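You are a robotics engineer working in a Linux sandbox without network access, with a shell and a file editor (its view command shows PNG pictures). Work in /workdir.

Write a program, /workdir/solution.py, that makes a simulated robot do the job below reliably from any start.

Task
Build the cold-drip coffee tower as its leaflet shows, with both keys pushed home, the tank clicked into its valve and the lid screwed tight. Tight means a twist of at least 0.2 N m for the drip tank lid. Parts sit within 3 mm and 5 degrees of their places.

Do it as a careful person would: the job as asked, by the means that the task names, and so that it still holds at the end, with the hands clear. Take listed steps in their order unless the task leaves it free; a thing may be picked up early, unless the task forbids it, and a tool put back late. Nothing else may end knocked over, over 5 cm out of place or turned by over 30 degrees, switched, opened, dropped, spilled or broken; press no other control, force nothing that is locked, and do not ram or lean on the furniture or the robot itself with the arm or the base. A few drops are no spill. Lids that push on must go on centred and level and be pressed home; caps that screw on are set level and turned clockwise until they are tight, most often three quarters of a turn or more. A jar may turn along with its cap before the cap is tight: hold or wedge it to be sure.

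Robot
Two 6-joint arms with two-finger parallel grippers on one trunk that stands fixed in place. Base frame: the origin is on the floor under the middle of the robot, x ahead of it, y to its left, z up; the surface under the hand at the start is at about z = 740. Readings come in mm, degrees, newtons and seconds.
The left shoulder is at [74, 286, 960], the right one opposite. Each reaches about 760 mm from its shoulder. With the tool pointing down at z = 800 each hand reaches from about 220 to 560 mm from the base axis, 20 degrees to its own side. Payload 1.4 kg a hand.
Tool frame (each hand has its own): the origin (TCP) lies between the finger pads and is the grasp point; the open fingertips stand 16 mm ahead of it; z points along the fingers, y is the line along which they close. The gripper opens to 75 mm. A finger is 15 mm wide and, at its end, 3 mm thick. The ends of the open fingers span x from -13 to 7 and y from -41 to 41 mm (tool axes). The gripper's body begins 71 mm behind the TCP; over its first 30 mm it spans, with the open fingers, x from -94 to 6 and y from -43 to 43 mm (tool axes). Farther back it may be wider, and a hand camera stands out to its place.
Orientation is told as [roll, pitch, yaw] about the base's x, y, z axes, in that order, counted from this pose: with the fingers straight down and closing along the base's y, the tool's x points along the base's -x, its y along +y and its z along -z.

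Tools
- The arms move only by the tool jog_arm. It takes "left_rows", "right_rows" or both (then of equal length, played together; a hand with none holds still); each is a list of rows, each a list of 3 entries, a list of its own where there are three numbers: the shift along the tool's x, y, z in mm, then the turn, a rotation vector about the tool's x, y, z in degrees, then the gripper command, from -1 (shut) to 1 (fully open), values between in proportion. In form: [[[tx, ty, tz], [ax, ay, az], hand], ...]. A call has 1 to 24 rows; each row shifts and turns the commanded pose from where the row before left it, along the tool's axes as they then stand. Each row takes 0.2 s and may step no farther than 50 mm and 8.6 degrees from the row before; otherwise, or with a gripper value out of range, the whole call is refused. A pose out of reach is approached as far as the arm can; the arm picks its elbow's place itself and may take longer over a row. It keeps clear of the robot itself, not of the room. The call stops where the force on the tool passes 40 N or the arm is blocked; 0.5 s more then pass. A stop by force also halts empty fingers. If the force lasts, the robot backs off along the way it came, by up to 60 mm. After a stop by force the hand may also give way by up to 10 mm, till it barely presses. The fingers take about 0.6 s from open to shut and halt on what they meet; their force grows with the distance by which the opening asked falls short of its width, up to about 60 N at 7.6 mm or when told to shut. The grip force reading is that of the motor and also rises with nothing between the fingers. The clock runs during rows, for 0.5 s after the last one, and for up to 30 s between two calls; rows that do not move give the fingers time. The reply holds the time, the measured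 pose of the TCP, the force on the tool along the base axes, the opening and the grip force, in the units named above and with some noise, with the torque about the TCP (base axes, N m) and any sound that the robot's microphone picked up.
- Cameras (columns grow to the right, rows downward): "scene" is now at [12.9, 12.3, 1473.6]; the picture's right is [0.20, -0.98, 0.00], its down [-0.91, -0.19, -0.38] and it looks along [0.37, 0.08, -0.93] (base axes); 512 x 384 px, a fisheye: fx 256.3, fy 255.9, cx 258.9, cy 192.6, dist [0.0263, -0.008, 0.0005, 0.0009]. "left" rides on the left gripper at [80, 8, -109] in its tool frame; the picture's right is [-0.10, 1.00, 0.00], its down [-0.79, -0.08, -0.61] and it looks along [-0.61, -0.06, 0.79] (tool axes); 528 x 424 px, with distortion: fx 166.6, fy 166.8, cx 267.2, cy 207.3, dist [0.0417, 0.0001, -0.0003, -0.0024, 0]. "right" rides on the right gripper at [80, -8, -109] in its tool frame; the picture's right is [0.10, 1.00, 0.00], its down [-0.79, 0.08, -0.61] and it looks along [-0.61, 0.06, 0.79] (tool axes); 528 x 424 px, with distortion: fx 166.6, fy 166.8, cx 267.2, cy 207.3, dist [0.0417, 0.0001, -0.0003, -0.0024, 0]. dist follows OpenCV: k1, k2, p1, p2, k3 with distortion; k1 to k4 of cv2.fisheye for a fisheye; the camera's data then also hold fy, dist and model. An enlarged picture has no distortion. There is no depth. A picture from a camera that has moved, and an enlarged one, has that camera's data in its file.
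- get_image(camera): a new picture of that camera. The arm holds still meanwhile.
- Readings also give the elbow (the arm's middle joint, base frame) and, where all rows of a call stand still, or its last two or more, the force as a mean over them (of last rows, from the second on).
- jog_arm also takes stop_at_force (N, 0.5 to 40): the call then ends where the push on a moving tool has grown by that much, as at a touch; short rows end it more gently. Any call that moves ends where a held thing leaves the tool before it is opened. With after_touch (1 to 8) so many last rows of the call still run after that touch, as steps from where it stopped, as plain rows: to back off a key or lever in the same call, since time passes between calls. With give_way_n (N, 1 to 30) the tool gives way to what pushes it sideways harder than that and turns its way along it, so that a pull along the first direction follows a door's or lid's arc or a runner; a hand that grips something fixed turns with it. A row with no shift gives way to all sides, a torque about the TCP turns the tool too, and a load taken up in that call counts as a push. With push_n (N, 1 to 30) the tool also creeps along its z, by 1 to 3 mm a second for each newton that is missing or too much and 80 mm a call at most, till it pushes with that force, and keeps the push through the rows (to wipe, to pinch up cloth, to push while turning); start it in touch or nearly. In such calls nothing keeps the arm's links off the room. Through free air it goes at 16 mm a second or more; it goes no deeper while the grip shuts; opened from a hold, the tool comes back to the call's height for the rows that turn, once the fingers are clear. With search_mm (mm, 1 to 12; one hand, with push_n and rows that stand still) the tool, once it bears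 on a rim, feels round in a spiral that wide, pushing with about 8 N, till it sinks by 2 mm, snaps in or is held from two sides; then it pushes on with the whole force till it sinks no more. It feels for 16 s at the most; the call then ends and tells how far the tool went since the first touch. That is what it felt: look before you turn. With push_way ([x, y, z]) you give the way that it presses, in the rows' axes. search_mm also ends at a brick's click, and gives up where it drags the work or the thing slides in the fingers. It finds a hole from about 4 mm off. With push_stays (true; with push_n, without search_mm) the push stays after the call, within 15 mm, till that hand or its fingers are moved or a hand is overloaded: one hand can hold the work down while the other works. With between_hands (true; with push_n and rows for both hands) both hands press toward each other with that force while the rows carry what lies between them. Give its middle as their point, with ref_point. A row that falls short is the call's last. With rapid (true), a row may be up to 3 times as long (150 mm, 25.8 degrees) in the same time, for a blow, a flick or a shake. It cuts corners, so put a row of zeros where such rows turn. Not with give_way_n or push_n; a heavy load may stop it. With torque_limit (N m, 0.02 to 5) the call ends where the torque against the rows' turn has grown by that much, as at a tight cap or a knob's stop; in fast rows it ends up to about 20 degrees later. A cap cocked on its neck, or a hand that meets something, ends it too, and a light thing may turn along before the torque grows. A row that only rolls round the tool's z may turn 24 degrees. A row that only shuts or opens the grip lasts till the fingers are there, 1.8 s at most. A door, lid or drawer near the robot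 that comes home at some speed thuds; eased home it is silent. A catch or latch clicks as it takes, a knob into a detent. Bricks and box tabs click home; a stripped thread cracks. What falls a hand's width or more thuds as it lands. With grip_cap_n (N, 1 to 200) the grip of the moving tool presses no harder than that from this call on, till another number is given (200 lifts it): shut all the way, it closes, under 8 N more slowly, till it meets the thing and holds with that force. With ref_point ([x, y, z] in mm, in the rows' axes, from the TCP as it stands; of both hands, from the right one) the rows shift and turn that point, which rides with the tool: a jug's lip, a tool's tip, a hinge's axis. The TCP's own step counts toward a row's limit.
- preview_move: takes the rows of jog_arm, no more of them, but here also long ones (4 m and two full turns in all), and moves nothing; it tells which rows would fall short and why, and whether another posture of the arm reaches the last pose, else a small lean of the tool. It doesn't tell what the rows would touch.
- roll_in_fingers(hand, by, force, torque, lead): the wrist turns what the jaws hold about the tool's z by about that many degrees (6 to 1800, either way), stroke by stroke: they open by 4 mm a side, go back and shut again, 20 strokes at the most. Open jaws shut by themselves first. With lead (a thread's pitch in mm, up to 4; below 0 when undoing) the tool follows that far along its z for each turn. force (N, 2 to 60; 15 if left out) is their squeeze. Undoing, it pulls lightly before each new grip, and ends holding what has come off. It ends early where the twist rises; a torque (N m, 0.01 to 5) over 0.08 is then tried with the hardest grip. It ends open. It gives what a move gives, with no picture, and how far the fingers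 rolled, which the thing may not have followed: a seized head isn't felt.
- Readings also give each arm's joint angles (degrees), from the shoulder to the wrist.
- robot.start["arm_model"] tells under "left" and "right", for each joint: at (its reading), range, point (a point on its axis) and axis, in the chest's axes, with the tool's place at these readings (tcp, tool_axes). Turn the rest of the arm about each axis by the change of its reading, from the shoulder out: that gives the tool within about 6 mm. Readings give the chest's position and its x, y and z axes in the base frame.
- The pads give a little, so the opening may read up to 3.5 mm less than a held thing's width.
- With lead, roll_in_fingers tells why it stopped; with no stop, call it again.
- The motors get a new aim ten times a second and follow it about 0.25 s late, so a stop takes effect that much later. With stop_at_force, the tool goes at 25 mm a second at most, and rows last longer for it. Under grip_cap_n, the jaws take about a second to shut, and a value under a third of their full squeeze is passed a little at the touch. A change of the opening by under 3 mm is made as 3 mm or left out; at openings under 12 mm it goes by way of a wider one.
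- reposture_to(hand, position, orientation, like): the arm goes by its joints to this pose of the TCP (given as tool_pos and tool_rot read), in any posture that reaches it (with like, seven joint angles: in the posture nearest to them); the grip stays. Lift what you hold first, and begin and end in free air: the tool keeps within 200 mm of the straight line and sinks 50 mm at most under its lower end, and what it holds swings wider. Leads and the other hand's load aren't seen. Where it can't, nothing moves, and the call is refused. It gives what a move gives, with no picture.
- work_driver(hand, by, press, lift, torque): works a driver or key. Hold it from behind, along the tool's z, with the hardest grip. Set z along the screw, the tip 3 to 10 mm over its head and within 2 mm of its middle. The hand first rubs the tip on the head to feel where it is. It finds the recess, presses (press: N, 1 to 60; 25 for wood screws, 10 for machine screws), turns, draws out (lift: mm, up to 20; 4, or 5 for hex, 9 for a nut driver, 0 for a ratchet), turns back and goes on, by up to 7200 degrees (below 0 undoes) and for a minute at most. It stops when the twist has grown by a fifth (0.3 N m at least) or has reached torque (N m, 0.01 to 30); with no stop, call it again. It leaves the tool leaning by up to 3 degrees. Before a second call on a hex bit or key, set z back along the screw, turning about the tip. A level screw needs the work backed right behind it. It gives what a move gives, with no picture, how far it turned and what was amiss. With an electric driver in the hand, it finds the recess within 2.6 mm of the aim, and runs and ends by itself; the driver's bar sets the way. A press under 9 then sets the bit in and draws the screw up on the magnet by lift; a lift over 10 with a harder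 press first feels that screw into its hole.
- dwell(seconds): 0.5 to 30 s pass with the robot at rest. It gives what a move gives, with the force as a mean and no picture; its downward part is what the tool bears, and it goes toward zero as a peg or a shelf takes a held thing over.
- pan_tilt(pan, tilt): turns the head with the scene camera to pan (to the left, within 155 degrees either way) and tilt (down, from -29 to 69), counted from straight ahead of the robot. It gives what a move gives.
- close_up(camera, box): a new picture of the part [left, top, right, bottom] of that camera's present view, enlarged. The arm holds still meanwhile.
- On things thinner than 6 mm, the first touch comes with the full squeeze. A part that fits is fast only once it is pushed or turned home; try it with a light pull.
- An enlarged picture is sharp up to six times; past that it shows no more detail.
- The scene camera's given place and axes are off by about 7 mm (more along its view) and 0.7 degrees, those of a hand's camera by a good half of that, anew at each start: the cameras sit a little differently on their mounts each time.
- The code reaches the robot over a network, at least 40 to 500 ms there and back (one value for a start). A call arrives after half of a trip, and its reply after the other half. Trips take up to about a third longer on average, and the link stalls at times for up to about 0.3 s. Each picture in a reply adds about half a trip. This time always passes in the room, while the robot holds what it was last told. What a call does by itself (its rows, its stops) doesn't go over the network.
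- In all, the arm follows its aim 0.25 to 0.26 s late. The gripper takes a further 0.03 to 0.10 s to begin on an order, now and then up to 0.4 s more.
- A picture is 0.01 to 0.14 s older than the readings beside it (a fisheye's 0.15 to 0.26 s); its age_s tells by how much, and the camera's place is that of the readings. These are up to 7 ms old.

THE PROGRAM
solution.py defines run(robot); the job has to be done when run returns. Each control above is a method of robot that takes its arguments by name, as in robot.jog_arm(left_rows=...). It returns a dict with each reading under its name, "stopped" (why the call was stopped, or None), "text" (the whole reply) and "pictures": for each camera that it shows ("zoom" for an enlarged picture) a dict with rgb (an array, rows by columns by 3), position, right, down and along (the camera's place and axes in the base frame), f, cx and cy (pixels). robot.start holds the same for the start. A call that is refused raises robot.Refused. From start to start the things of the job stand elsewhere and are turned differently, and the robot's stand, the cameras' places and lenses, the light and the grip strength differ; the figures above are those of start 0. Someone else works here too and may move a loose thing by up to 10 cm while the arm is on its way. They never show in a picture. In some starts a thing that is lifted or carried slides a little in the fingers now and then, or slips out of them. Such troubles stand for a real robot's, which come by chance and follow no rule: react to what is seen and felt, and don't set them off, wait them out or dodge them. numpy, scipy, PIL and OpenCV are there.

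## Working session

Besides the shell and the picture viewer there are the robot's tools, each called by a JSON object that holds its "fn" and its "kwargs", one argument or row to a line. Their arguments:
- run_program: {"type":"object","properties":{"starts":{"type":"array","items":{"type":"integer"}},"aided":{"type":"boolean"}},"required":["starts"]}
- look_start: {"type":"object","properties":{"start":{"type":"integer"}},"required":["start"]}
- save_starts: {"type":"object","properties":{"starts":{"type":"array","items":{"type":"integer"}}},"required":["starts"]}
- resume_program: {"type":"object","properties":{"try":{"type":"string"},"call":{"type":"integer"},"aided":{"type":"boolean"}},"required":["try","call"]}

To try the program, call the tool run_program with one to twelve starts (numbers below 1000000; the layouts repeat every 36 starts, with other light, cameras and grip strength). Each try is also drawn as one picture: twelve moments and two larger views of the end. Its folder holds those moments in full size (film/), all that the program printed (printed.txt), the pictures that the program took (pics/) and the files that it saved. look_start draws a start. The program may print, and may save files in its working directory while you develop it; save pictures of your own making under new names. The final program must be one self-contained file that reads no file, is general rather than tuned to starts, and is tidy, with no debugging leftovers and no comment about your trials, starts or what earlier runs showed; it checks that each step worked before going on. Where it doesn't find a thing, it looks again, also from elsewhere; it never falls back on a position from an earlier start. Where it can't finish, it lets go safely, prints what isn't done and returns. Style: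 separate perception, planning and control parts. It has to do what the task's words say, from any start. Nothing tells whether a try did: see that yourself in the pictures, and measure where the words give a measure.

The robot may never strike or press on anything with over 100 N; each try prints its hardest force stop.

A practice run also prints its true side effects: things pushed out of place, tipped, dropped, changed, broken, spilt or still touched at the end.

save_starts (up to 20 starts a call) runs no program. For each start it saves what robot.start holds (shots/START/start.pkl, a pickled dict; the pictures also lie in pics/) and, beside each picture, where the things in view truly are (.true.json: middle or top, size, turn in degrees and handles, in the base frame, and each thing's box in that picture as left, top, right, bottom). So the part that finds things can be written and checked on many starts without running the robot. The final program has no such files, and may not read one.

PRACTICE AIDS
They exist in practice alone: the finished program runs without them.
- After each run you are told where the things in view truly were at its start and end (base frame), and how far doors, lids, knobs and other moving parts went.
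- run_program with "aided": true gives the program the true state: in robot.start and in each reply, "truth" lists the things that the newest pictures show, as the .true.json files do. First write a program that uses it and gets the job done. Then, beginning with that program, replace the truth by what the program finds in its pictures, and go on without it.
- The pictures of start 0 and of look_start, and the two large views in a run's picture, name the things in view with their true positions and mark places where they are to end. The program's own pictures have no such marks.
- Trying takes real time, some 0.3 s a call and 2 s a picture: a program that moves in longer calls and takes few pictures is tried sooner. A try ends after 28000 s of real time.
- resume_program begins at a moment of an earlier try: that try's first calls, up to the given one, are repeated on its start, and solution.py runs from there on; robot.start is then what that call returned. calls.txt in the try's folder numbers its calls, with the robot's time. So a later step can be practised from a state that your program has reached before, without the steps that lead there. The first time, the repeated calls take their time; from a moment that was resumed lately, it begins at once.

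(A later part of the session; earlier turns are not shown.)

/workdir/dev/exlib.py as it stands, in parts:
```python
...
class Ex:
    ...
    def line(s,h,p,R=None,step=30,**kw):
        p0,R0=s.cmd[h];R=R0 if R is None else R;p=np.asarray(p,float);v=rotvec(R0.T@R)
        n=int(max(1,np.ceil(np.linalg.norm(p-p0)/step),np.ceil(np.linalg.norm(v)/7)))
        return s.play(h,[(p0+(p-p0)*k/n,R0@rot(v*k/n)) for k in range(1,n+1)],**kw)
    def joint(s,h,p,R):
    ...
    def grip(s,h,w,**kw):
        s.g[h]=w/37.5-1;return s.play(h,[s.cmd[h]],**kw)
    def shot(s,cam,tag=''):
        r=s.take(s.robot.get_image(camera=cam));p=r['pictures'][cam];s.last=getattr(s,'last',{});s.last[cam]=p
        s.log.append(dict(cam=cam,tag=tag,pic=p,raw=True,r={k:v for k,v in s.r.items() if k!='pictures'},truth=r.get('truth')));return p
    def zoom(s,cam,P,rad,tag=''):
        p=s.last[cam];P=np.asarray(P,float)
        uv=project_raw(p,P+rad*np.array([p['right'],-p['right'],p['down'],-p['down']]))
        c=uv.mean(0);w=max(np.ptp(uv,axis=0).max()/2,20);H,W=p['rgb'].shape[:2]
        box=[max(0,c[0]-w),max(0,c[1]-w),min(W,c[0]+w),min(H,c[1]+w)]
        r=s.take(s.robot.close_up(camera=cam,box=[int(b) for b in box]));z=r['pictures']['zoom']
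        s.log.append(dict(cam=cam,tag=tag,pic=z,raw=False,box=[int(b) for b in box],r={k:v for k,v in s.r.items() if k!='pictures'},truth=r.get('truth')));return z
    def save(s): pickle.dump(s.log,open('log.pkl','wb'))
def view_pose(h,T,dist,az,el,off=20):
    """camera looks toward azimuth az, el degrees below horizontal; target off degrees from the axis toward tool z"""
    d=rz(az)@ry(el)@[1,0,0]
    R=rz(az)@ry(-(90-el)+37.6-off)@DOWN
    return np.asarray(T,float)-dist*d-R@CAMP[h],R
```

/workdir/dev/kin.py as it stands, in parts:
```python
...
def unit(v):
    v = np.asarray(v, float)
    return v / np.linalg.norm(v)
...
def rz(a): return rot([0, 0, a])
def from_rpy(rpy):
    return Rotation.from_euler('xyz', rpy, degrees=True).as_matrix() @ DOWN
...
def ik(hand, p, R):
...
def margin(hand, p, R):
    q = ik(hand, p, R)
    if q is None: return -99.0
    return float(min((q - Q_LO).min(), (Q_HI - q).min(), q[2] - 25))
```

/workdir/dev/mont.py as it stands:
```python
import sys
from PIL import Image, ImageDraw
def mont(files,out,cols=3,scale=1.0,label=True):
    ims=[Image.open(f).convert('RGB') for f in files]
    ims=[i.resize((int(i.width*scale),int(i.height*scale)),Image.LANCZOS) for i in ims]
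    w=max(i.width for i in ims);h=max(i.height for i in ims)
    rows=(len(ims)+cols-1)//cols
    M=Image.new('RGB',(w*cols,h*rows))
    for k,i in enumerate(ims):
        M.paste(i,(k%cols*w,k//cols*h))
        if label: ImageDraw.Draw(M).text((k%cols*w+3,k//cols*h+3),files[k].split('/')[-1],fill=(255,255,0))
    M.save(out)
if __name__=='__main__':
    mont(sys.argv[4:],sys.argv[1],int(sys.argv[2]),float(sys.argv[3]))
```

View /tmp/m.png

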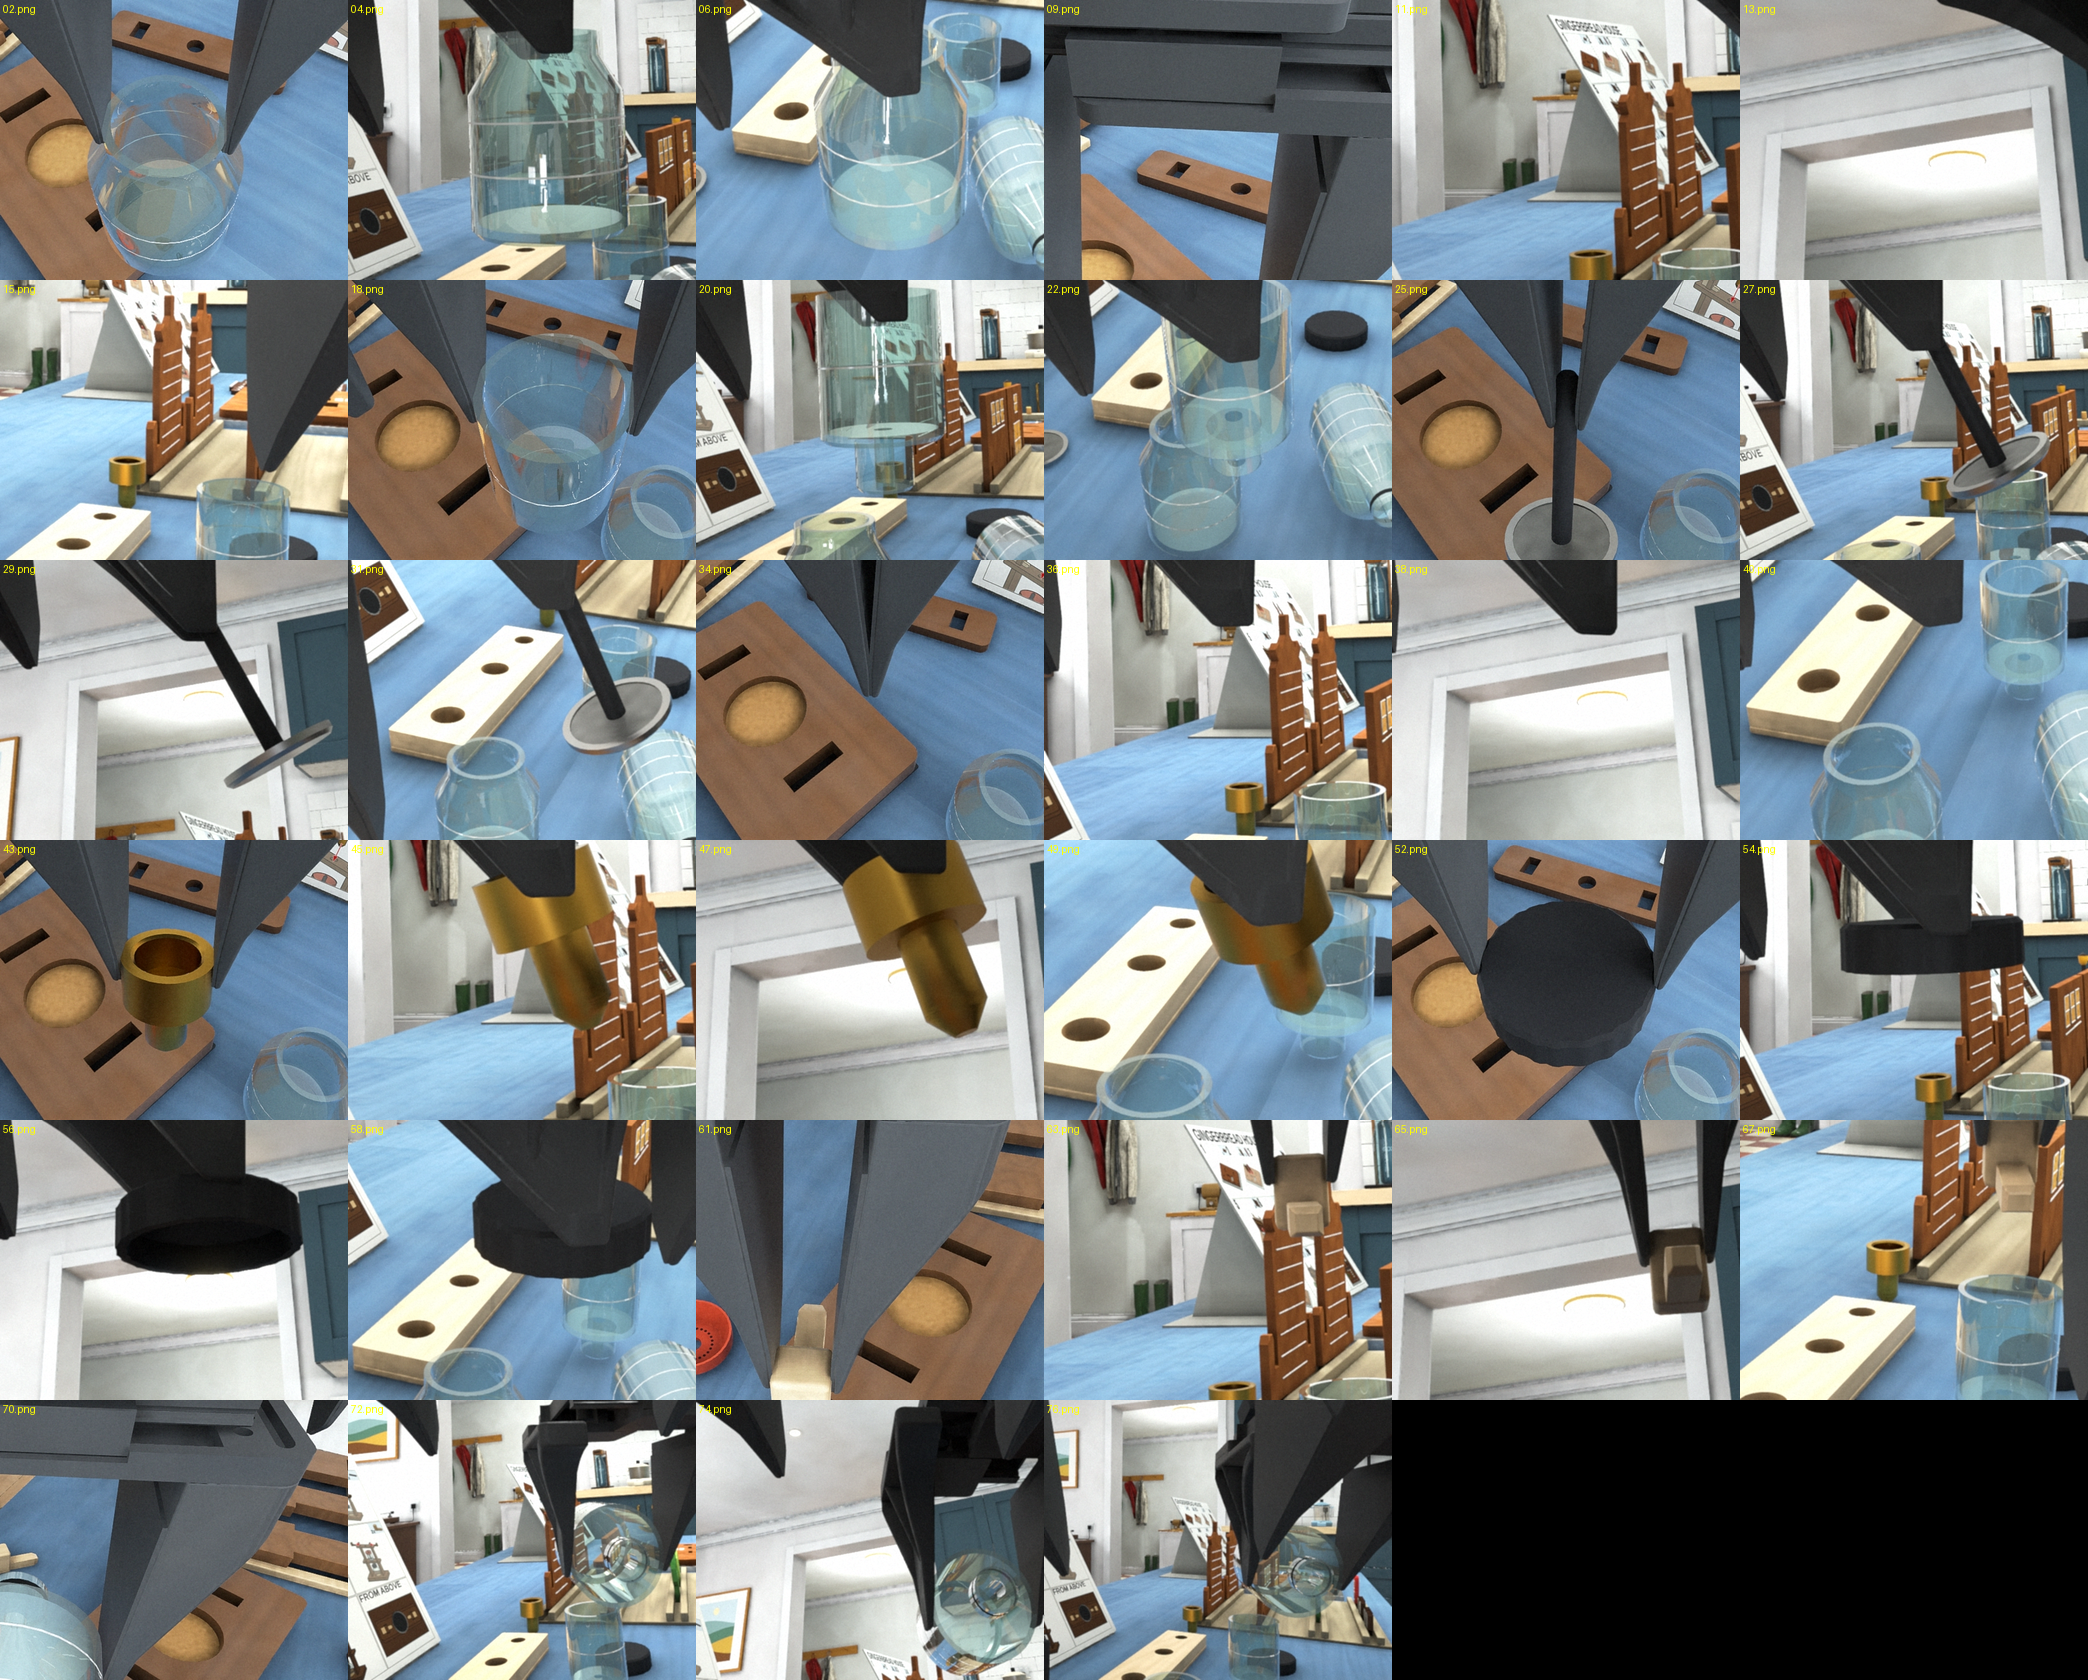

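```bash
cd /workdir; cat > dev/ex4.py <<'EOF'
def run(robot):
    e=Ex(robot);T=lambda n,i=0:e.truth[n][i]
    home={'left':([300,350,950],from_rpy([0,0,0])),'right':([300,-350,950],from_rpy([0,0,0]))}
    e.joint('left',*home['left']);e.joint('right',*home['right'])
    def show(h,o,n,S,RS,cc,rad,az,views):
        e.joint(h,S,RS)
        for daz,el,d in views:
            p,Rv=view_pose(o,cc,d,az+daz,el,12)
            if margin(o,p,Rv)<1: print('no',n,el,ik(o,p,Rv));continue
            e.joint(o,p,Rv);e.shot(o,n);e.zoom(o,cc,rad,n)
        e.joint(o,*home[o])
    # gripper from three sides
    S=np.array([400,-100,900.])
    for yaw in (20,110,-70):
        e.joint('right',S+[0,0,60],from_rpy([0,0,yaw]))
        p,Rv=view_pose('left',S+[0,0,140],380,-70,0,15);e.joint('left',p,Rv);e.shot('left','grip');e.zoom('left',S+[0,0,160],140,'grip');e.zoom('left',S+[0,0,90],65,'grip')
    e.joint('left',*home['left']);e.joint('right',*home['right'])
    S=np.array([400,-80,930.])
    for n,i,zg,w,cap,yaw,yaws in (('carafe funnel',0,768,75,30,None,30),('drip spreader',0,767,75,20,None,30),('tusk key',1,772,50,30,90,20),('drip tank',0,778,75,40,115,20)):
        t=T(n,i);c=np.array(t['centre']);az=np.degrees(np.arctan2(c[1]+300,c[0]-60))
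        g=np.array([c[0],c[1],zg]);R=from_rpy([0,0,az if yaw is None else yaw])
        if n=='tusk key': g=g+rz(t['yaw'])@[13,0,0]
        e.g['right']=w/37.5-1
        e.joint('right',g+[0,0,110],R);e.line('right',g+[0,0,25]);e.line('right',g,step=10)
        r=e.grip('right',0,grip_cap_n=cap);print(n,r['right_opening'],r['right_grasp_force'],r['right_tool_pos'],g)
        e.line('right',g+[0,0,110],step=20)
        show('right','left',n,S,from_rpy([0,0,yaws]),S+[0,0,c[2]-zg],max(t['size'])*0.6+8,-70,((0,0,240),(0,-18,250)))
        e.joint('right',g+[0,0,110],R);e.line('right',g+[0,0,20]);e.line('right',g+[0,0,1],step=6)
        e.grip('right',w);e.line('right',g+[0,0,110],step=20);e.joint('right',*home['right'])
    S=np.array([400,80,930.])
    for n,i,zg,along,pit in (('stepped upright',0,766,-30,0),('wide shelf',0,765,-75,0),('narrow shelf',0,758,65,0)):
        t=T(n,i);c=np.array(t['centre']);yaw=t['yaw']+(90 if 'upr' in n else 0)
        g=np.array([c[0],c[1],zg])+rz(yaw)@[along,0,0];R=from_rpy([0,0,yaw-(180 if yaw>90 else 0)])
        if margin('left',g+[0,0,80],R)<0: print('skip',n);continue
        e.g['left']=1
        e.joint('left',g+[0,0,80],R);e.line('left',g+[0,0,25]);e.line('left',g,step=10)
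        r=e.grip('left',0,grip_cap_n=200);print(n,r['left_opening'],r['left_grasp_force'],r['left_tool_pos'],g)
        e.line('left',g+[0,0,110],step=20)
        RS=from_rpy([0,-80,-80]);SS=np.array([400,100,960.]) if 'upr' in n else np.array([400,100,900.]);e.joint('left',SS,RS)
        X=RS@R.T
        for a in ((-120,0,120) if 'upr' in n else (-55,0,55)):
            cc=SS+X@(c+rz(yaw)@[a,0,0]-g)
            for az in (90,45):
                p,Rv=view_pose('right',cc,235,az,8 if cc[2]>880 else 25,12)
                if margin('right',p,Rv)<1: print('no',n,a,az,ik('right',p,Rv));continue
                e.joint('right',p,Rv);e.shot('right',n);e.zoom('right',cc,45,n)
        e.joint('right',*home['right'])
        e.joint('left',g+[0,0,110],R);e.line('left',g+[0,0,20]);e.line('left',g+[0,0,1],step=6)
        e.grip('left',75);e.line('left',g+[0,0,110],step=20)
    e.joint('left',*home['left'])
    c=np.array(T('coffee tower base')['centre']);c[2]=764
    for el in (70,55):
        p,Rv=view_pose('right',c,190,45,el,20)
        if margin('right',p,Rv)<1: print('no base');continue
        e.joint('right',p,Rv);e.shot('right','base');e.zoom('right',c,110,'base')
        for a in (-55,0,55): e.zoom('right',c+rz(-102)@[a,0,0],40,'base')
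    e.save()
EOF
cat dev/kin.py dev/exlib.py dev/ex4.py > solution.py
```

```text
(no output)
```

{"fn": "run_program", "kwargs": {
  "starts": [0],
  "aided": true
}}

```text
start 0: the program ran to its end; ended at 242 s after 162 calls; force stops 0; side effects: none; picture: runs/008_start0/film.png
truly, at the start (base frame, mm): coffee tower base middle [423.0, 50.0, 752.0], turned -102.0 degrees; stepped upright middle [498.0, 222.0, 754.0], turned -84.0 degrees; tusk key middle [268.0, 73.0, 751.0], turned -132.0 degrees; stepped upright middle [489.0, 309.0, 754.0], turned -84.0 degrees; tusk key middle [299.0, -306.0, 751.0], turned -90.0 degrees; wide shelf middle [465.0, 399.0, 753.0], turned 6.0 degrees; narrow shelf middle [585.0, 41.0, 745.0], turned 103.0 degrees; coffee carafe middle [452.0, -119.0, 776.0], turned -176.0 degrees; carafe funnel middle [262.0, -143.0, 749.0], turned -26.0 degrees; grounds chamber middle [421.0, -281.0, 780.0], turned 135.0 degrees; mesh filter middle [589.0, -154.0, 777.0], turned -10.0 degrees; drip spreader middle [280.0, -29.0, 748.0], turned 138.0 degrees; drip valve middle [548.0, -466.0, 762.0], turned 79.0 degrees; drip tank middle [357.0, -170.0, 769.0], turned 179.0 degrees; drip tank lid middle [414.0, -379.0, 747.0], turned -89.0 degrees; draining block middle [540.0, -305.0, 749.0], turned -90.0 degrees
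truly, at the end (base frame, mm): coffee tower base middle [423.0, 50.0, 752.0], turned -102.0 degrees; stepped upright middle [497.0, 226.0, 754.0], turned -83.0 degrees; tusk key middle [268.0, 73.0, 751.0], turned -132.0 degrees; stepped upright middle [489.0, 309.0, 754.0], turned -84.0 degrees; tusk key middle [300.0, -305.0, 751.0], turned -91.0 degrees; wide shelf middle [440.0, 372.0, 753.0], turned 12.0 degrees; narrow shelf middle [585.0, 41.0, 745.0], turned 103.0 degrees; coffee carafe middle [452.0, -119.0, 776.0], turned -176.0 degrees; carafe funnel middle [265.0, -145.0, 749.0], turned -32.0 degrees; grounds chamber middle [421.0, -281.0, 780.0], turned 135.0 degrees; mesh filter middle [589.0, -154.0, 777.0], turned -10.0 degrees; drip spreader middle [282.0, -29.0, 748.0], turned 138.0 degrees; drip valve middle [548.0, -466.0, 762.0], turned 79.0 degrees; drip tank middle [358.0, -166.0, 769.0], turned 25.0 degrees; drip tank lid middle [414.0, -379.0, 747.0], turned -89.0 degrees; batten rest middle [472.0, 313.0, 744.0], turned -84.0 degrees
carafe funnel 46.8 27.8 [260.3, -143.1, 767.0] [ 262. -143.  768.]
drip spreader 55.2 17.1 [279.8, -29.2, 768.5] [280. -29. 767.]
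tusk key 14.9 27.9 [298.7, -319.7, 773.1] [ 299. -319.  772.]
drip tank 57.4 35.8 [357.0, -170.5, 778.5] [ 357. -170.  778.]
stepped upright 55.2 59.6 [469.8, 218.9, 768.0] [468.16 218.86 766.  ]
wide shelf 57.1 59.8 [392.6, 393.1, 766.3] [390.41 391.16 765.  ]
STOP stopped in row 6 (left hand): the held thing left the tool; the commanded pose is now the measured one []
skip narrow shelf
no base
```

```bash
cd /workdir; rm /tmp/v/*; python3 - <<'EOF'
import pickle,glob
from PIL import Image
L=pickle.load(open(glob.glob('runs/008*/log.pkl')[0],'rb'))
for i,l in enumerate(L):
    if not l['raw']:
        Image.fromarray(l['pic']['rgb'][::-1,::-1]).save(f'/tmp/v/{i:02d}.png')
EOF
python3 dev/mont.py /tmp/m.png 6 0.62 /tmp/v/*.png
```

```text
(no output)
```

View /tmp/m.png

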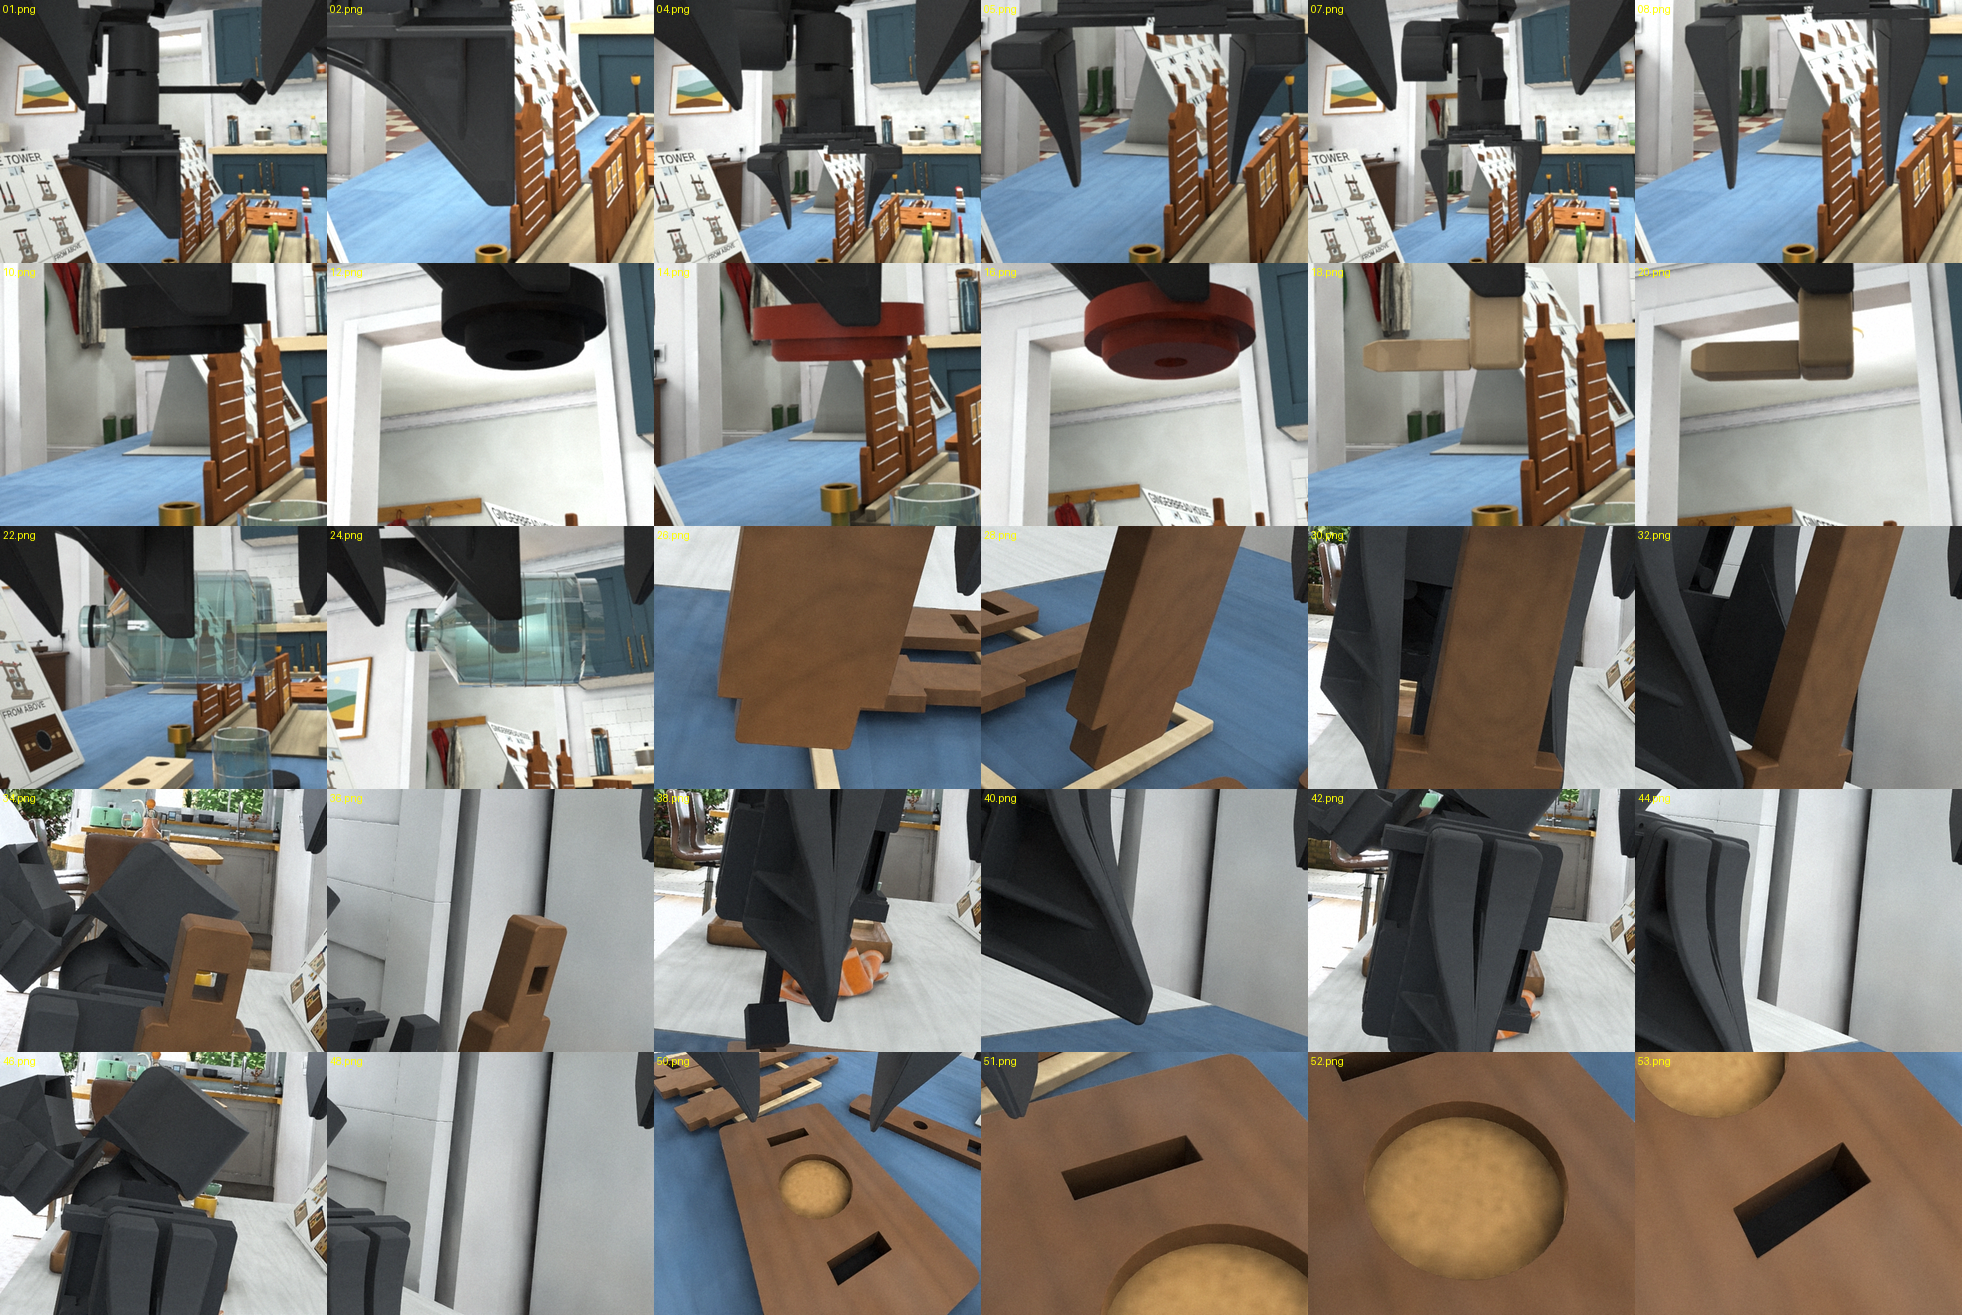

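```bash
cd /workdir; cat > /tmp/meas.py <<'EOF'
# rectify pictures onto a plane through the object, to read off profiles
exec(open('dev/kin.py').read());exec(open('dev/exlib.py').read())
import glob
from PIL import Image, ImageDraw
def load(n): return pickle.load(open(glob.glob(f'runs/{n}*/log.pkl')[0],'rb'))
L7,L8=load('007'),load('008')
def rect(l,O,ex,ey,half,s=8):
    p=l['pic'];g=(np.arange(int(2*half*s))-half*s)/s
    X=O+g[None,:,None]*ex-g[:,None,None]*ey-p['position']
    z=X@p['along'];u=p['f']*(X@p['right'])/z+p['cx'];v=p['f']*(X@p['down'])/z+p['cy']
    im=cv2.remap(p['rgb'],u.astype('f4'),v.astype('f4'),cv2.INTER_CUBIC)
    im=(255*(im/255.)**0.6).astype('u1')
    I=Image.fromarray(im);d=ImageDraw.Draw(I)
    for k in range(-half,half+1,10):
        c=int((k+half)*s)
        d.line([(c,0),(c,8)],fill=(255,0,0));d.line([(0,c),(8,c)],fill=(255,0,0))
    return I
ims=[]
for L,i,dz,half in ((L7,4,-38,50),(L7,20,-38,50),(L8,22,-8,50)):
    l=L[i];O=np.array(l['r']['right_tool_pos'])+[0,0,dz];d=unit(O-l['pic']['position']);ex=unit(np.cross(d,[0,0,1]));ey=np.cross(ex,d)
    ims.append(rect(l,O,ex,ey,half,6.5))
for L,i,dz,half in ((L8,10,-19,32),(L8,14,-19,32),(L8,18,-19,32),(L7,45,-25,32),(L7,54,-15,32)):
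    l=L[i];O=np.array(l['r']['right_tool_pos'])+[0,0,dz];d=unit(O-l['pic']['position']);ex=unit(np.cross(d,[0,0,1]));ey=np.cross(ex,d)
    if i==18: O=O-ex*13
    if i in(10,14,45,54): O=O+ex*5
    ims.append(rect(l,O,ex,ey,half,10))
M=Image.new('RGB',(1950,1950))
for k,I in enumerate(ims): M.paste(I,(k%3*650,k//3*650))
l=L8[1];O=np.array(l['r']['right_tool_pos'])+[0,0,90];d=unit(O-l['pic']['position']);ex=unit(np.cross(d,[0,0,1]));ey=np.array([0,0,1.])
M.paste(rect(l,O,ex,ey,130,2.5),(1300,1300))
M.save('/tmp/m.png')
EOF
python3 /tmp/meas.py
```

```text
(no output)
```

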